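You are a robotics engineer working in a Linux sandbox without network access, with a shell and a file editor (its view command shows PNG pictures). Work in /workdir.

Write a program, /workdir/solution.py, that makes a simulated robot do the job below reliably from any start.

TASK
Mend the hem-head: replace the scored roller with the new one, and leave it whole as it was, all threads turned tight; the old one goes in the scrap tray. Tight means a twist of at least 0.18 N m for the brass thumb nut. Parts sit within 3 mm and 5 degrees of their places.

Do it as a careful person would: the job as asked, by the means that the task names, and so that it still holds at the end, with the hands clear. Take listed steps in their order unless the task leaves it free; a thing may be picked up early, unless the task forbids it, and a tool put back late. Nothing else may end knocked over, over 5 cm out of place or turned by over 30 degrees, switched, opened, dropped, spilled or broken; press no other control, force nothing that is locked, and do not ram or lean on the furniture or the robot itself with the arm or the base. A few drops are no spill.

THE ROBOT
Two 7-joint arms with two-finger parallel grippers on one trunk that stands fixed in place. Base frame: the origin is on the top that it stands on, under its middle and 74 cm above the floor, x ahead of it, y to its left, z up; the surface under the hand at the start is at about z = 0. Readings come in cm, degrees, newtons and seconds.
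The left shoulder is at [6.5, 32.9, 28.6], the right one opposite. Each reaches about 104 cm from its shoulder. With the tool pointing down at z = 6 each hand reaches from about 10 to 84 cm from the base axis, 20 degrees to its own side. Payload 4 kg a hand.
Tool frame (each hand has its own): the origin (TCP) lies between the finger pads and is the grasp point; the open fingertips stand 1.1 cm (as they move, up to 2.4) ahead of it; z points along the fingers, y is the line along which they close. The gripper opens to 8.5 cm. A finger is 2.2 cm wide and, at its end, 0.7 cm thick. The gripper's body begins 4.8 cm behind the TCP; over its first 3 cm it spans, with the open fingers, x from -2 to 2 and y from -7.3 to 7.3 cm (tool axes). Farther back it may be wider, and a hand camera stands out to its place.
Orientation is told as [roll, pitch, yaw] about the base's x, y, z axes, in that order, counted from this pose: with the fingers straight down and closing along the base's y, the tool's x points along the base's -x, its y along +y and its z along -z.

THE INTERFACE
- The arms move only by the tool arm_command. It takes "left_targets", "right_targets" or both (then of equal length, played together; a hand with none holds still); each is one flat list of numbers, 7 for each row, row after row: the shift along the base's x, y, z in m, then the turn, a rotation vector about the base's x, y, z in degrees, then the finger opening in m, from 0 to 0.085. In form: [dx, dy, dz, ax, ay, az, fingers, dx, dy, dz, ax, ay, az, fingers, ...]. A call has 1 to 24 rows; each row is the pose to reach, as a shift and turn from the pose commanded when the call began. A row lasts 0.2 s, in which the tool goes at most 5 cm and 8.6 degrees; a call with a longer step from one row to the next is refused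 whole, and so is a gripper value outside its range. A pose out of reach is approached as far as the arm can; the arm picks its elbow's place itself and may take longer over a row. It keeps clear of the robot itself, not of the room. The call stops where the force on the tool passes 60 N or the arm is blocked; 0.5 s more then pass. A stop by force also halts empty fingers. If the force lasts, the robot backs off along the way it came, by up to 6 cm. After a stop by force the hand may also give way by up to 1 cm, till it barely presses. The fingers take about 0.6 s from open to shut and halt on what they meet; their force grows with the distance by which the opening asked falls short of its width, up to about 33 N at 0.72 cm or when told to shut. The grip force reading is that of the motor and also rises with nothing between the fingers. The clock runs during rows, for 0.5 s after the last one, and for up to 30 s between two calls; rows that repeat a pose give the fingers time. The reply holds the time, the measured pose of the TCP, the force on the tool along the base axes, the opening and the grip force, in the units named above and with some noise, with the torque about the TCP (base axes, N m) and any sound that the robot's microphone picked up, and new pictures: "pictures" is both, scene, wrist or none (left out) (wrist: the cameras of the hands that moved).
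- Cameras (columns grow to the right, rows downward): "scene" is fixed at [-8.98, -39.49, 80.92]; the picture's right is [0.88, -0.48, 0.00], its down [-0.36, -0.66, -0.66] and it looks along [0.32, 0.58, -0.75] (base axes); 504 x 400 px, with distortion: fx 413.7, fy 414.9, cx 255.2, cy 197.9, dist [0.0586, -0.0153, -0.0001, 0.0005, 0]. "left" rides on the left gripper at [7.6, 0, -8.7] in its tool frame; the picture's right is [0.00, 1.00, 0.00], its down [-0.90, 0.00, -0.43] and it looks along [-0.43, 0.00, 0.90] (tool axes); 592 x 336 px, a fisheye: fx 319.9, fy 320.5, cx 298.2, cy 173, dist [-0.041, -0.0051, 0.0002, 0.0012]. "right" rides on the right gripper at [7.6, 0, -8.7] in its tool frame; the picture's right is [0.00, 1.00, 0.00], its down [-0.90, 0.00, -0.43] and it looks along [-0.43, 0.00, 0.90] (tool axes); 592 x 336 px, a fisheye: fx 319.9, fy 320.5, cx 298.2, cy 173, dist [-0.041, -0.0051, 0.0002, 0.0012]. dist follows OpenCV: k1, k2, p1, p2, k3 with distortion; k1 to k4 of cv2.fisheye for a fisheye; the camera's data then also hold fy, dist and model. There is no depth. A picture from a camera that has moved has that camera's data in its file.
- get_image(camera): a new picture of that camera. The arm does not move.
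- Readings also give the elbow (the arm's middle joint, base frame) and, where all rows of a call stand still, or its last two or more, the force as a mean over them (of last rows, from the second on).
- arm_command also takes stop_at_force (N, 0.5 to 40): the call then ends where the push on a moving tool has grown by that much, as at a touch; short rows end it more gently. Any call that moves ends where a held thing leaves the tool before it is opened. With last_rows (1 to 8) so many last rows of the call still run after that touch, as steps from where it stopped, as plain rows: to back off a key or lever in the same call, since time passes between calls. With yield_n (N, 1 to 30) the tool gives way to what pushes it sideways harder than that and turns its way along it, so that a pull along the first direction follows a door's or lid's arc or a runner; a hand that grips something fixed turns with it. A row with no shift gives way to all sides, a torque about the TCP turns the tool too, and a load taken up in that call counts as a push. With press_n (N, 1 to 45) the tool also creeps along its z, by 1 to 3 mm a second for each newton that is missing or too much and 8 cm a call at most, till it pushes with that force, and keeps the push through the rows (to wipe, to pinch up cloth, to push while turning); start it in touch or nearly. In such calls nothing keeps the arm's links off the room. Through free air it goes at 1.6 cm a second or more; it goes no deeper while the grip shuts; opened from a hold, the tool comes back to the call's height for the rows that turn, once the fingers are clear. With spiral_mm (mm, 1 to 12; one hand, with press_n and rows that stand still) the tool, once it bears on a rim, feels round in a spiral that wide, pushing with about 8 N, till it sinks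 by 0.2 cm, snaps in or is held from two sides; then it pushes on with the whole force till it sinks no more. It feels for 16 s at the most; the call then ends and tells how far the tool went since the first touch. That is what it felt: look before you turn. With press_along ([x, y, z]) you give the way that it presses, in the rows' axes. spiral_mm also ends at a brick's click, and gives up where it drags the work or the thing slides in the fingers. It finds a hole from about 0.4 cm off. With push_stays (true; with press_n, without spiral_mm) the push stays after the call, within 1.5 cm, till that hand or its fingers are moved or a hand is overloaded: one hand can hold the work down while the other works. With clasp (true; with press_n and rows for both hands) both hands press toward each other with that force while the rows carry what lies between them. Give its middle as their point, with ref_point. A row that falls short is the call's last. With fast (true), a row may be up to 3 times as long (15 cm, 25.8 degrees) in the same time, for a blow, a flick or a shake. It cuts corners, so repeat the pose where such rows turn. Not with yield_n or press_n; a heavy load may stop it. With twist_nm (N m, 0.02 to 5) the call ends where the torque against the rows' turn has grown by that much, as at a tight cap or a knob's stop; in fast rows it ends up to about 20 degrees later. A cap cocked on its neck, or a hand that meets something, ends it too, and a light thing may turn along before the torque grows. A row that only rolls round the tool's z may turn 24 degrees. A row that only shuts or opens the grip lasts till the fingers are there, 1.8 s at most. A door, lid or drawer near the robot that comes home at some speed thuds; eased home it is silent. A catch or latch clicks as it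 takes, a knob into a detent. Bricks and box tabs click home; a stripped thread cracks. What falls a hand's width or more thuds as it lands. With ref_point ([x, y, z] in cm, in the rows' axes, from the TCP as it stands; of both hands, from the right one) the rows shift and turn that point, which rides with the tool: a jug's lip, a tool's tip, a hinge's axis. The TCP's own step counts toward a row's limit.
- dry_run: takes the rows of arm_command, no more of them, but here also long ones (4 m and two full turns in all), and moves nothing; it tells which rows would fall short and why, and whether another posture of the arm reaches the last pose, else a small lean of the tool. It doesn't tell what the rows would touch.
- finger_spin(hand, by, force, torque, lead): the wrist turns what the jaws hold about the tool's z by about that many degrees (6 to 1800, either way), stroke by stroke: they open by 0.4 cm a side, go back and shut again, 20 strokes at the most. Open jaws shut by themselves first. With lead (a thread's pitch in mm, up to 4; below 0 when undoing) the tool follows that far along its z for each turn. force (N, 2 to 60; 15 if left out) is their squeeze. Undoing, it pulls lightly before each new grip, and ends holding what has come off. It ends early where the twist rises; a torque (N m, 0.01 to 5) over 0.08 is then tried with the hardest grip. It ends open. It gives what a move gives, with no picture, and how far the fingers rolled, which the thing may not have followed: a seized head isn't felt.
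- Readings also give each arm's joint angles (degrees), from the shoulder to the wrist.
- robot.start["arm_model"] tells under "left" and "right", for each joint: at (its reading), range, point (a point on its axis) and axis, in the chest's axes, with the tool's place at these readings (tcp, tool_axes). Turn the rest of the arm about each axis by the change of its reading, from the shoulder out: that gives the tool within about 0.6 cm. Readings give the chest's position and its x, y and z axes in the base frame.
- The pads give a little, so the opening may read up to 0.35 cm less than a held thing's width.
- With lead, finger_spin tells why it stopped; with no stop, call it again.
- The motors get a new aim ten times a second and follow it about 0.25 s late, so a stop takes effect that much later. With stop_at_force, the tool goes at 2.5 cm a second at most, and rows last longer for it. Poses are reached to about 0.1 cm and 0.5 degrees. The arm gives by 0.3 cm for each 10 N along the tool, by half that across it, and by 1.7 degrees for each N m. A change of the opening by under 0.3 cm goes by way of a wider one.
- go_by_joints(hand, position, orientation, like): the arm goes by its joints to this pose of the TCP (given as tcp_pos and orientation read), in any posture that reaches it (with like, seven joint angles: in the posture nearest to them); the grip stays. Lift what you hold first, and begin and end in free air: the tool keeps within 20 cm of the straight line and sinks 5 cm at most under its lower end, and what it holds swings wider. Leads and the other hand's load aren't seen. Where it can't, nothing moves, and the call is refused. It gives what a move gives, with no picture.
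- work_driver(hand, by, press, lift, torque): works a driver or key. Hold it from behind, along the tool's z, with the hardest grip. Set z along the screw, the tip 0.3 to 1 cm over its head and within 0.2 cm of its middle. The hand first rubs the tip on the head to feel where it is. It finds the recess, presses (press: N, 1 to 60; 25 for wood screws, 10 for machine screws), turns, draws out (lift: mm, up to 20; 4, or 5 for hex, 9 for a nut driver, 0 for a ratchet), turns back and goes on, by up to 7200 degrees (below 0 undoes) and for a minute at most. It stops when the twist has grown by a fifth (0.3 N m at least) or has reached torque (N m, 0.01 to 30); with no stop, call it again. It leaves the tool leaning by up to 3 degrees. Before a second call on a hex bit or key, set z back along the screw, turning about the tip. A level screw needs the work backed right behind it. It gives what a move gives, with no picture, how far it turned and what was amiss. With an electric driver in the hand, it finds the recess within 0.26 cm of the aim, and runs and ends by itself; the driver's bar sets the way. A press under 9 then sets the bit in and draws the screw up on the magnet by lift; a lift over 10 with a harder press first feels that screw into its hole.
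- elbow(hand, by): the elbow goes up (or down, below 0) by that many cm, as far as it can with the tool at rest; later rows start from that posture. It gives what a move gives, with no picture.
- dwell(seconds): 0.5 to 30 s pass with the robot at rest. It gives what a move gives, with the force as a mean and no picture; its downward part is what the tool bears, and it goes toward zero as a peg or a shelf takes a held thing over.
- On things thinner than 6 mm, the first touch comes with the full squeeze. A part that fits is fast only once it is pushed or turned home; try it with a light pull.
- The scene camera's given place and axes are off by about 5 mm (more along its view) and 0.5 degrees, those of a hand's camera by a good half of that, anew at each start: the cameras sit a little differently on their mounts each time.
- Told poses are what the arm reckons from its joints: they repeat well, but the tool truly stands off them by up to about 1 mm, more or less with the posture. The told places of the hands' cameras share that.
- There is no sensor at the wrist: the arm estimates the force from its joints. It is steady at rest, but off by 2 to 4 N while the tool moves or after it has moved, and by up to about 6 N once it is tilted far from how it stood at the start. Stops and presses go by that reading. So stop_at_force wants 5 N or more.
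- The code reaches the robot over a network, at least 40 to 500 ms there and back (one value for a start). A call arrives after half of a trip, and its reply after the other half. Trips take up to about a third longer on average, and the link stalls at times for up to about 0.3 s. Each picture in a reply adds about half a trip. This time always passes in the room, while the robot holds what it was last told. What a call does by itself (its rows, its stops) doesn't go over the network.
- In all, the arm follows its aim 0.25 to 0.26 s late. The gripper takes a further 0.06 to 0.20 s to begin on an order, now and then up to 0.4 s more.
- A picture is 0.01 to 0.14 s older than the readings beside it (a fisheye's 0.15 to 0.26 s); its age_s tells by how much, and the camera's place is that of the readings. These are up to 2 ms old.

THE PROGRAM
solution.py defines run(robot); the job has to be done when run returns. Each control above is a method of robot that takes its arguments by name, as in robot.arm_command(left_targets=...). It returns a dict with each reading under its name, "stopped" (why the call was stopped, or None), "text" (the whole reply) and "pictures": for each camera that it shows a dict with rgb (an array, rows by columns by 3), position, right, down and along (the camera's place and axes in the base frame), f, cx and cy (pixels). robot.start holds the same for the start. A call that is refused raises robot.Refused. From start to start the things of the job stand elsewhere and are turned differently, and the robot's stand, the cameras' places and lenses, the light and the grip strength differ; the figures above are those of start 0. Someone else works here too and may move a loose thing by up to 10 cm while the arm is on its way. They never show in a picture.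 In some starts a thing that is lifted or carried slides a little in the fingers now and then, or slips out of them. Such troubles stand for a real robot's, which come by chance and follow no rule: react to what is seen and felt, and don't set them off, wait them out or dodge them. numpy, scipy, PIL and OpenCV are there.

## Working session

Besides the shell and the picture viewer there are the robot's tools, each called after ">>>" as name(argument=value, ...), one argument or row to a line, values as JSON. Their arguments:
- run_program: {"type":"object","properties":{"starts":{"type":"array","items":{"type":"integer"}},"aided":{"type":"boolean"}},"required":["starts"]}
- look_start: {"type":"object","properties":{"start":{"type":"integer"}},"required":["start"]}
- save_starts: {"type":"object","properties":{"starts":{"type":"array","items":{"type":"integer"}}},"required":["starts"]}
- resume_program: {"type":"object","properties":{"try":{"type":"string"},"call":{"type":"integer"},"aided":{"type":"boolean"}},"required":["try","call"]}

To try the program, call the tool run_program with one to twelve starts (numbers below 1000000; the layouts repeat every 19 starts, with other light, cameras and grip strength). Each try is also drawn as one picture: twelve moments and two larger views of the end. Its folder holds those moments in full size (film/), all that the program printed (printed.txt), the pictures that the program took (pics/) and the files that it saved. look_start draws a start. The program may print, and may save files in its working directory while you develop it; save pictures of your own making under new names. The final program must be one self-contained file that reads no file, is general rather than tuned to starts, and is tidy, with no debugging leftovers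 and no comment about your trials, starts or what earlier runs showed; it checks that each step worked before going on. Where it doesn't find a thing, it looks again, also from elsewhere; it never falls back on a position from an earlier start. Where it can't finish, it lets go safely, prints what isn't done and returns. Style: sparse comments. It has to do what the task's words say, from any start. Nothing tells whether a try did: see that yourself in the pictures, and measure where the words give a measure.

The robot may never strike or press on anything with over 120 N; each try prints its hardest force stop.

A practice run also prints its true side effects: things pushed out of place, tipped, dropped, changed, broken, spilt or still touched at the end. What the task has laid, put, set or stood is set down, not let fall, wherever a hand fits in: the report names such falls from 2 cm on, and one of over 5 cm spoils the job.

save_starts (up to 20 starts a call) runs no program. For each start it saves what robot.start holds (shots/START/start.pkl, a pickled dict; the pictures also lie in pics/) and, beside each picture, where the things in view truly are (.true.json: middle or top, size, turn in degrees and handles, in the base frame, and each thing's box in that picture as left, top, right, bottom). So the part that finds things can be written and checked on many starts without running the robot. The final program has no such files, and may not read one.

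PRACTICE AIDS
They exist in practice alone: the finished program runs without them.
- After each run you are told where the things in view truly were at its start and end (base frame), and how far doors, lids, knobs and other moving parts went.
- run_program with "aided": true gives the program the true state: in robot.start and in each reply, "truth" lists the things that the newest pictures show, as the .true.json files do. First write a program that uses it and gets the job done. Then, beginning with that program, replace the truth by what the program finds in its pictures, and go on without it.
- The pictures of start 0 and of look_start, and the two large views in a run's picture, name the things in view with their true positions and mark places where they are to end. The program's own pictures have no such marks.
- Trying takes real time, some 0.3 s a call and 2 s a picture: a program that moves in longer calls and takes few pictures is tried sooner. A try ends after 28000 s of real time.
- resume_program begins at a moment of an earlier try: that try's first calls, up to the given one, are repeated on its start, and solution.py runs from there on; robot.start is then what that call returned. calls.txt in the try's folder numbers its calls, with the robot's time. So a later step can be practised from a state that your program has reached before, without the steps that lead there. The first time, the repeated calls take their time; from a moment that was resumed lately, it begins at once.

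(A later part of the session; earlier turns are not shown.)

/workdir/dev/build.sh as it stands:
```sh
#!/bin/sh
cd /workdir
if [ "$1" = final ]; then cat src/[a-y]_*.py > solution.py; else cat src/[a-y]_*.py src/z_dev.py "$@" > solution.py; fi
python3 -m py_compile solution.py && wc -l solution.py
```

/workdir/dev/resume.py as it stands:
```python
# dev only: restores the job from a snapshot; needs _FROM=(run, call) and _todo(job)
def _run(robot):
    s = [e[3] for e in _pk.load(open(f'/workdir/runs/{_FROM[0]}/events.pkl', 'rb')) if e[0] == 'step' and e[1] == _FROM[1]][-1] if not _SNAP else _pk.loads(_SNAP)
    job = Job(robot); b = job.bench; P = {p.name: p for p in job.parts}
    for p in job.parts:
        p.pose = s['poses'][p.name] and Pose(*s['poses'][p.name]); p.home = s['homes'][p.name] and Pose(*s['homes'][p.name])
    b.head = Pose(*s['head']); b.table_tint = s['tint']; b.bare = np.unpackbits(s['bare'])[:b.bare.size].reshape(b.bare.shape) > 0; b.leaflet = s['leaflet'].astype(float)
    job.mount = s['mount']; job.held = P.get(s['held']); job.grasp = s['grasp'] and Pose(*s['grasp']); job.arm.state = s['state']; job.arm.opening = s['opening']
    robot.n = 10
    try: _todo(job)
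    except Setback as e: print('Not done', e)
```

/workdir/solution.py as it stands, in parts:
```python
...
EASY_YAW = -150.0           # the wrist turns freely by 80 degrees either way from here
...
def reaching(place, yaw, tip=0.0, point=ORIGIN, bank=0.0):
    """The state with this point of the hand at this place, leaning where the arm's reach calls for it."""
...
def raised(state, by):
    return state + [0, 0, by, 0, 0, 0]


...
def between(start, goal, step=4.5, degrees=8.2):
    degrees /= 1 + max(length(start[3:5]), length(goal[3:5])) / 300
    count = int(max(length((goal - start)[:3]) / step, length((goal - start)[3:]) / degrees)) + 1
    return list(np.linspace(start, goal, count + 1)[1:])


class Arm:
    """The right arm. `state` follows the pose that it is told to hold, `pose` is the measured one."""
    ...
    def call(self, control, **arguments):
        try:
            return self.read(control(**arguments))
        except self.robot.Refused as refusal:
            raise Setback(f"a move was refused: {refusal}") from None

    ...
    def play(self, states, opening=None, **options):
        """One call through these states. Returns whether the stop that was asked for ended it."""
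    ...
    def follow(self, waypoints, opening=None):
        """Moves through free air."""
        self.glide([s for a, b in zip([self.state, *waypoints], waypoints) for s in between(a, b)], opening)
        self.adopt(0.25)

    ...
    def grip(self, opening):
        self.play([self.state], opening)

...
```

```bash
cd /workdir; for d in runs/058_start2* runs/059_start2*; do echo -n "${d##*start}:$(grep -c finger_spin $d/calls.txt) "; done; echo; tail -2 runs/059_start227/calls.txt; grep finger_spin runs/059_start227/calls.txt; ls runs/059_start222/film; cat dev/mkresume.sh; python3 - <<'E'
import cv2,glob,numpy as np
rows=[]
for r in ('058_start213','059_start222'):
    fs=sorted(glob.glob(f'/workdir/runs/{r}/film/*.png'));fs=[f for f in fs if 'scene' in f] or fs
    rows.append(np.hstack([cv2.resize(cv2.imread(f),(504,400)) for f in (fs[0],fs[-1])]))
cv2.imwrite('/workdir/m0.png',np.vstack(rows))
E
```

```text
210:5 211:4 212:9 213:5 214:4 215:4 216:4 217:5 218:4 219:5 220:9 221:5 222:9 223:4 224:5 225:4 226:4 227:8 228:9 
483 1125.0 s get_image
484 1128.9 s arm_command
361 767.0 s finger_spin
379 824.8 s finger_spin
383 838.1 s finger_spin
391 864.8 s finger_spin
397 891.5 s finger_spin
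399 906.7 s finger_spin
472 1096.5 s finger_spin
474 1112.0 s finger_spin
00_0s.png
01_38s.png
02_79s.png
03_103s.png
04_151s.png
05_213s.png
06_298s.png
07_414s.png
08_570s.png
09_668s.png
10_798s.png
11_939s.png
#!/bin/bash
# mkresume.sh run call 'statement' [harness]
python3 - "$@" <<'P'
import sys,pickle,zlib
s=[e[3] for e in pickle.load(open(f'/workdir/runs/{sys.argv[1]}/events.pkl','rb')) if e[0]=='step' and e[1]==int(sys.argv[2])][-1]
open('/tmp/res.py','w').write(f"import zlib as _z\n_SNAP=_z.decompress({zlib.compress(pickle.dumps(s))!r})\ndef _todo(job): {sys.argv[3]}\n")
P
dev/build.sh $4 dev/resume.py /tmp/res.py
```

View /workdir/m0.png

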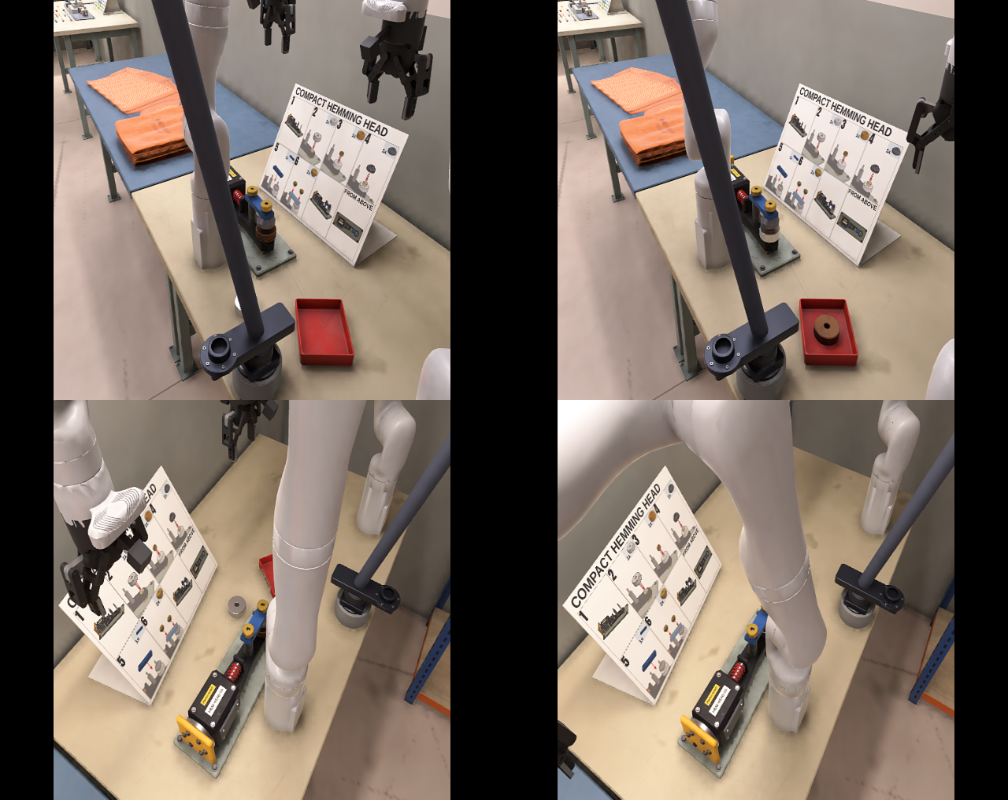

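```bash
cd /workdir; cp solution.py /workdir/dev/final_v7.py; cat > dev/probe.py <<'E'


def run(robot):
    arm = Arm(robot)
    def nuts():
        t = robot.get_image(camera="right")["truth"]
        return [(n.get('centre'), n.get('yaw')) for n in t if 'nut' in str(n.get('name', n))]
    x, y = min((c[:2] for c, _ in nuts()), key=lambda c: c[1])
    top = reaching(np.array([x, y, 20.0]), EASY_YAW + 15)
    arm.follow([top], 4.5)
    arm.follow([reaching(np.array([x, y, 13.91]), EASY_YAW + 15)], 4.5)
    arm.grip(0)
    for k in range(9):
        r = robot.dwell(seconds=0.5)
        print(r["right_orientation"][2], r["right_wrist_torque"], nuts())
        arm.play([arm.state - [0, 0, 0, 0, 0, 1.0]] * 2)
    arm.grip(4.5)
    arm.follow([top])
E
cat src/[a-y]_*.py dev/probe.py > solution.py
```

```text
(no output)
```

>>> resume_program(
  try="059_start227",
  call=484,
  aided=true,
)

```text
start 227: the program ran to its end; ended at 1173 s after 33 calls; force stops 0; side effects: none; picture: runs/060_start227/film.png
truly, at the start (base frame, cm): new roller middle [14.6, 1.5, 1.0], turned -163.0 degrees; bevelled pre-hem roller middle [19.0, 16.0, 9.0], turned -90.0 degrees; blue bearing bridge middle [19.0, 19.6, 10.6], turned -90.0 degrees; brass thumb nut middle [19.0, 16.0, 12.1], turned -90.0 degrees; brass thumb nut middle [19.0, 23.2, 12.1], turned -90.0 degrees; scored roller middle [19.0, 16.0, 5.9], turned -90.0 degrees; scrap tray top [11.0, -16.0, 0.4], turned -90.0 degrees; leaflet middle [42.4, 10.3, 13.3], turned -104.0 degrees; scrap tray middle [11.0, -16.0, 1.4], turned -90.0 degrees
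truly, at the end (base frame, cm): new roller middle [19.0, 16.0, 5.9], turned -163.0 degrees; bevelled pre-hem roller middle [19.0, 16.0, 9.0], turned -95.0 degrees; blue bearing bridge middle [19.1, 19.6, 10.6], turned -90.0 degrees; brass thumb nut middle [19.0, 16.0, 12.1], turned -43.0 degrees; brass thumb nut middle [19.0, 23.2, 12.1], turned -132.0 degrees; scored roller middle [10.9, -16.1, 1.4], turned -156.0 degrees; scrap tray top [11.0, -16.0, 0.4], turned -90.0 degrees; leaflet middle [42.4, 10.3, 13.3], turned -104.0 degrees; scrap tray middle [11.0, -16.0, 1.4], turned -90.0 degrees
-134.8 [-0.09, 0.22, 0.0] [([19.0, 16.0, 12.1], -43.0), ([19.0, 23.2, 12.1], -132.0)]
-135.7 [0.0, 0.07, 0.24] [([19.0, 16.0, 12.1], -43.0), ([19.0, 23.2, 12.1], -132.0)]
-136.6 [0.16, 0.43, 0.07] [([19.0, 16.0, 12.1], -43.0), ([19.0, 23.2, 12.1], -132.0)]
-137.5 [-0.07, 0.46, 0.31] [([19.0, 16.0, 12.1], -43.0), ([19.0, 23.2, 12.1], -132.0)]
-138.6 [-0.14, 0.17, 0.11] [([19.0, 16.0, 12.1], -43.0), ([19.0, 23.2, 12.1], -132.0)]
-139.8 [-0.14, 0.4, 0.22] [([19.0, 16.0, 12.1], -43.0), ([19.0, 23.2, 12.1], -132.0)]
-140.8 [-0.33, 0.04, 0.26] [([19.0, 16.0, 12.1], -43.0), ([19.0, 23.2, 12.1], -132.0)]
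-141.9 [0.03, 0.1, 0.2] [([19.0, 16.0, 12.1], -43.0), ([19.0, 23.2, 12.1], -132.0)]
-142.7 [0.19, 0.21, 0.08] [([19.0, 16.0, 12.1], -43.0), ([19.0, 23.2, 12.1], -132.0)]
```

```bash
cd /workdir; cp dev/final_v7.py solution.py; cmp solution.py runs/059_start227/solution.py && echo same
```

```text
same
```

```bash
cd /workdir; cat > dev/probe.py <<'E'


def run(robot):
    arm = Arm(robot)
    def nuts():
        t = robot.get_image(camera="right")["truth"]
        return [(n.get('centre'), n.get('yaw')) for n in t if 'nut' in str(n.get('name', n))]
    def measure(tag):
        rs = [robot.dwell(seconds=0.5) for _ in range(25)]
        z = [r["right_wrist_torque"][2] for r in rs]
        print(tag, rs[-1]["right_orientation"][2], 'Tz %.3f +- %.3f' % (np.mean(z), np.std(z) / 5), 'grip', rs[-1]["right_grip_force"], rs[-1]["right_grip_width"], [n[1] for n in nuts()])
    x, y = min((c[:2] for c, _ in nuts()), key=lambda c: c[1])
    top = reaching(np.array([x, y, 20.0]), EASY_YAW + 15)
    arm.follow([top], 4.5)
    arm.follow([reaching(np.array([x, y, 13.91]), EASY_YAW + 15)], 4.5)
    measure('open')
    arm.grip(0)
    measure('shut')
    for by in (4, 10, 20, 20):
        arm.play(between(arm.state, arm.state - [0, 0, 0, 0, 0, by], degrees=3))
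        measure(f'cw {by}')
    arm.grip(4.5)
    measure('open')
    for t in (0.18, 0.36):
        r = robot.finger_spin(hand="right", by=40, lead=1.25, force=30, torque=t)
        print(t, r["stopped"], [l[:200] for l in r["text"].split("\n") if 'roll' in l], [n[1] for n in nuts()])
E
cat src/[a-y]_*.py dev/probe.py > solution.py
```

```text
(no output)
```

>>> resume_program(
  try="059_start227",
  call=484,
  aided=true,
)

```text
start 227: the program ran to its end; ended at 1440 s after 195 calls; force stops 0; side effects: none; picture: runs/061_start227/film.png
truly, at the start (base frame, cm): new roller middle [14.6, 1.5, 1.0], turned -163.0 degrees; bevelled pre-hem roller middle [19.0, 16.0, 9.0], turned -90.0 degrees; blue bearing bridge middle [19.0, 19.6, 10.6], turned -90.0 degrees; brass thumb nut middle [19.0, 16.0, 12.1], turned -90.0 degrees; brass thumb nut middle [19.0, 23.2, 12.1], turned -90.0 degrees; scored roller middle [19.0, 16.0, 5.9], turned -90.0 degrees; scrap tray top [11.0, -16.0, 0.4], turned -90.0 degrees; leaflet middle [42.4, 10.3, 13.3], turned -104.0 degrees; scrap tray middle [11.0, -16.0, 1.4], turned -90.0 degrees
truly, at the end (base frame, cm): new roller middle [19.0, 16.0, 5.9], turned -163.0 degrees; bevelled pre-hem roller middle [19.0, 16.0, 9.0], turned -95.0 degrees; blue bearing bridge middle [19.1, 19.6, 10.6], turned -90.0 degrees; brass thumb nut middle [19.0, 16.0, 12.1], turned -44.0 degrees; brass thumb nut middle [19.0, 23.2, 12.1], turned -132.0 degrees; scored roller middle [10.9, -16.1, 1.4], turned -156.0 degrees; scrap tray top [11.0, -16.0, 0.4], turned -90.0 degrees; leaflet middle [42.4, 10.3, 13.3], turned -104.0 degrees; scrap tray middle [11.0, -16.0, 1.4], turned -90.0 degrees
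open -134.8 Tz 0.111 +- 0.010 grip 0.1 4.53 [-43.0, -132.0]
shut -134.8 Tz 0.089 +- 0.026 grip 28.6 3.0 [-43.0, -132.0]
cw 4 -138.8 Tz 0.128 +- 0.027 grip 28.7 2.97 [-41.0, -132.0]
cw 10 -148.6 Tz 0.297 +- 0.027 grip 28.6 2.91 [-42.0, -132.0]
cw 20 -168.8 Tz 0.063 +- 0.018 grip 29.0 2.97 [-43.0, -132.0]
cw 20 171.1 Tz 0.142 +- 0.014 grip 28.9 2.97 [-44.0, -132.0]
open 171.1 Tz 0.096 +- 0.008 grip 0.1 4.47 [-44.0, -132.0]
0.18 the twist at the wrist rose to the torque asked for ['fingers rolled: 0.0'] [-44.0, -132.0]
0.36 the twist at the wrist rose to the torque asked for ['fingers rolled: 21.0'] [-44.0, -132.0]
```

```bash
cd /workdir; cp dev/final_v7.py solution.py; cmp solution.py runs/059_start227/solution.py && echo same
```

```text
same
```

```bash
cd /workdir; cat > dev/probe.py <<'E'


def run(robot):
    arm = Arm(robot)
    def nuts():
        t = robot.get_image(camera="right")["truth"]
        return [(n.get('centre'), n.get('yaw')) for n in t if 'nut' in str(n.get('name', n))]
    def step(by):
        rows = between(arm.state, arm.state + [0, 0, 0, 0, 0, by], degrees=6)
        r = arm.call(robot.arm_command, right_targets=arm.rows(rows))
        arm.state = rows[-1]
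        print(by, r["right_orientation"][2], 'Tz', r["right_wrist_torque"][2], 'F', r["right_ft_force"], [n[1] for n in nuts()])
    for x, y in sorted((c[:2] for c, _ in nuts()), key=lambda c: c[1]):
        x, y = x - 0.1, y - 0.05
        top = reaching(np.array([x, y, 20.0]), EASY_YAW - 20)
        arm.follow([top], 4.5)
        arm.follow([reaching(np.array([x, y, 13.91]), EASY_YAW - 20)], 4.5)
        arm.grip(0)
        for by in (30, 60, -30, -15, -15, -15, -15, -15, -15, -30):
            step(by)
        arm.grip(4.5)
        arm.follow([raised(arm.state, 6)])
E
cat src/[a-y]_*.py dev/probe.py > solution.py
```

```text
(no output)
```

>>> resume_program(
  try="059_start227",
  call=484,
  aided=true,
)

```text
start 227: the program ran to its end; ended at 1202 s after 51 calls; force stops 0; side effects: none; picture: runs/062_start227/film.png
truly, at the start (base frame, cm): new roller middle [14.6, 1.5, 1.0], turned -163.0 degrees; bevelled pre-hem roller middle [19.0, 16.0, 9.0], turned -90.0 degrees; blue bearing bridge middle [19.0, 19.6, 10.6], turned -90.0 degrees; brass thumb nut middle [19.0, 16.0, 12.1], turned -90.0 degrees; brass thumb nut middle [19.0, 23.2, 12.1], turned -90.0 degrees; scored roller middle [19.0, 16.0, 5.9], turned -90.0 degrees; scrap tray top [11.0, -16.0, 0.4], turned -90.0 degrees; leaflet middle [42.4, 10.3, 13.3], turned -104.0 degrees; scrap tray middle [11.0, -16.0, 1.4], turned -90.0 degrees
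truly, at the end (base frame, cm): new roller middle [19.0, 16.0, 5.9], turned -163.0 degrees; bevelled pre-hem roller middle [19.0, 16.0, 9.0], turned -95.0 degrees; blue bearing bridge middle [19.1, 19.6, 10.6], turned -90.0 degrees; brass thumb nut middle [19.0, 16.0, 12.1], turned -45.0 degrees; brass thumb nut middle [19.0, 23.2, 12.1], turned -133.0 degrees; scored roller middle [10.9, -16.1, 1.4], turned -156.0 degrees; scrap tray top [11.0, -16.0, 0.4], turned -90.0 degrees; leaflet middle [42.4, 10.3, 13.3], turned -104.0 degrees; scrap tray middle [11.0, -16.0, 1.4], turned -90.0 degrees
30 -140.2 Tz 0.01 F [-0.7, 2.4, 0.1] [-36.0, -132.0]
60 -79.7 Tz 0.12 F [3.5, -1.2, 0.8] [25.0, -132.0]
-30 -109.9 Tz 0.21 F [3.0, -2.1, 0.2] [-6.0, -132.0]
-15 -124.6 Tz 0.15 F [2.2, 1.7, -1.0] [-20.0, -132.0]
-15 -139.4 Tz 0.42 F [1.0, -0.1, -1.6] [-35.0, -132.0]
-15 -154.0 Tz 0.54 F [0.9, 1.4, -0.8] [-44.0, -132.0]
-15 -169.5 Tz 0.28 F [-0.4, 2.9, 0.0] [-45.0, -132.0]
-15 175.8 Tz 0.49 F [-0.3, 3.5, 1.1] [-45.0, -132.0]
-15 160.4 Tz 0.43 F [-2.0, 3.4, -1.1] [-45.0, -132.0]
-30 130.6 Tz 0.29 F [3.2, 4.3, 0.2] [-45.0, -132.0]
30 -140.6 Tz -0.1 F [2.3, 0.4, 0.9] [-45.0, -126.0]
60 -79.8 Tz 0.09 F [4.8, -0.5, -0.9] [-45.0, -66.0]
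-30 -110.0 Tz 0.2 F [3.2, 0.8, -0.3] [-45.0, -96.0]
-15 -125.0 Tz 0.3 F [2.7, -0.3, 0.6] [-45.0, -111.0]
-15 -139.5 Tz 0.38 F [1.1, 0.5, 0.1] [-45.0, -125.0]
-15 -154.4 Tz 0.5 F [0.6, 2.5, 0.3] [-45.0, -132.0]
-15 -169.9 Tz 0.28 F [-0.9, 1.7, -0.6] [-45.0, -133.0]
-15 175.6 Tz 0.51 F [-1.1, 5.0, -0.1] [-45.0, -133.0]
-15 160.2 Tz 0.38 F [0.8, 4.3, 0.3] [-45.0, -133.0]
-30 130.2 Tz 0.27 F [3.1, 1.5, 0.0] [-45.0, -133.0]
```

```bash
cd /workdir; cp dev/final_v7.py solution.py; cmp solution.py runs/059_start227/solution.py && echo same
```

```text
same
```

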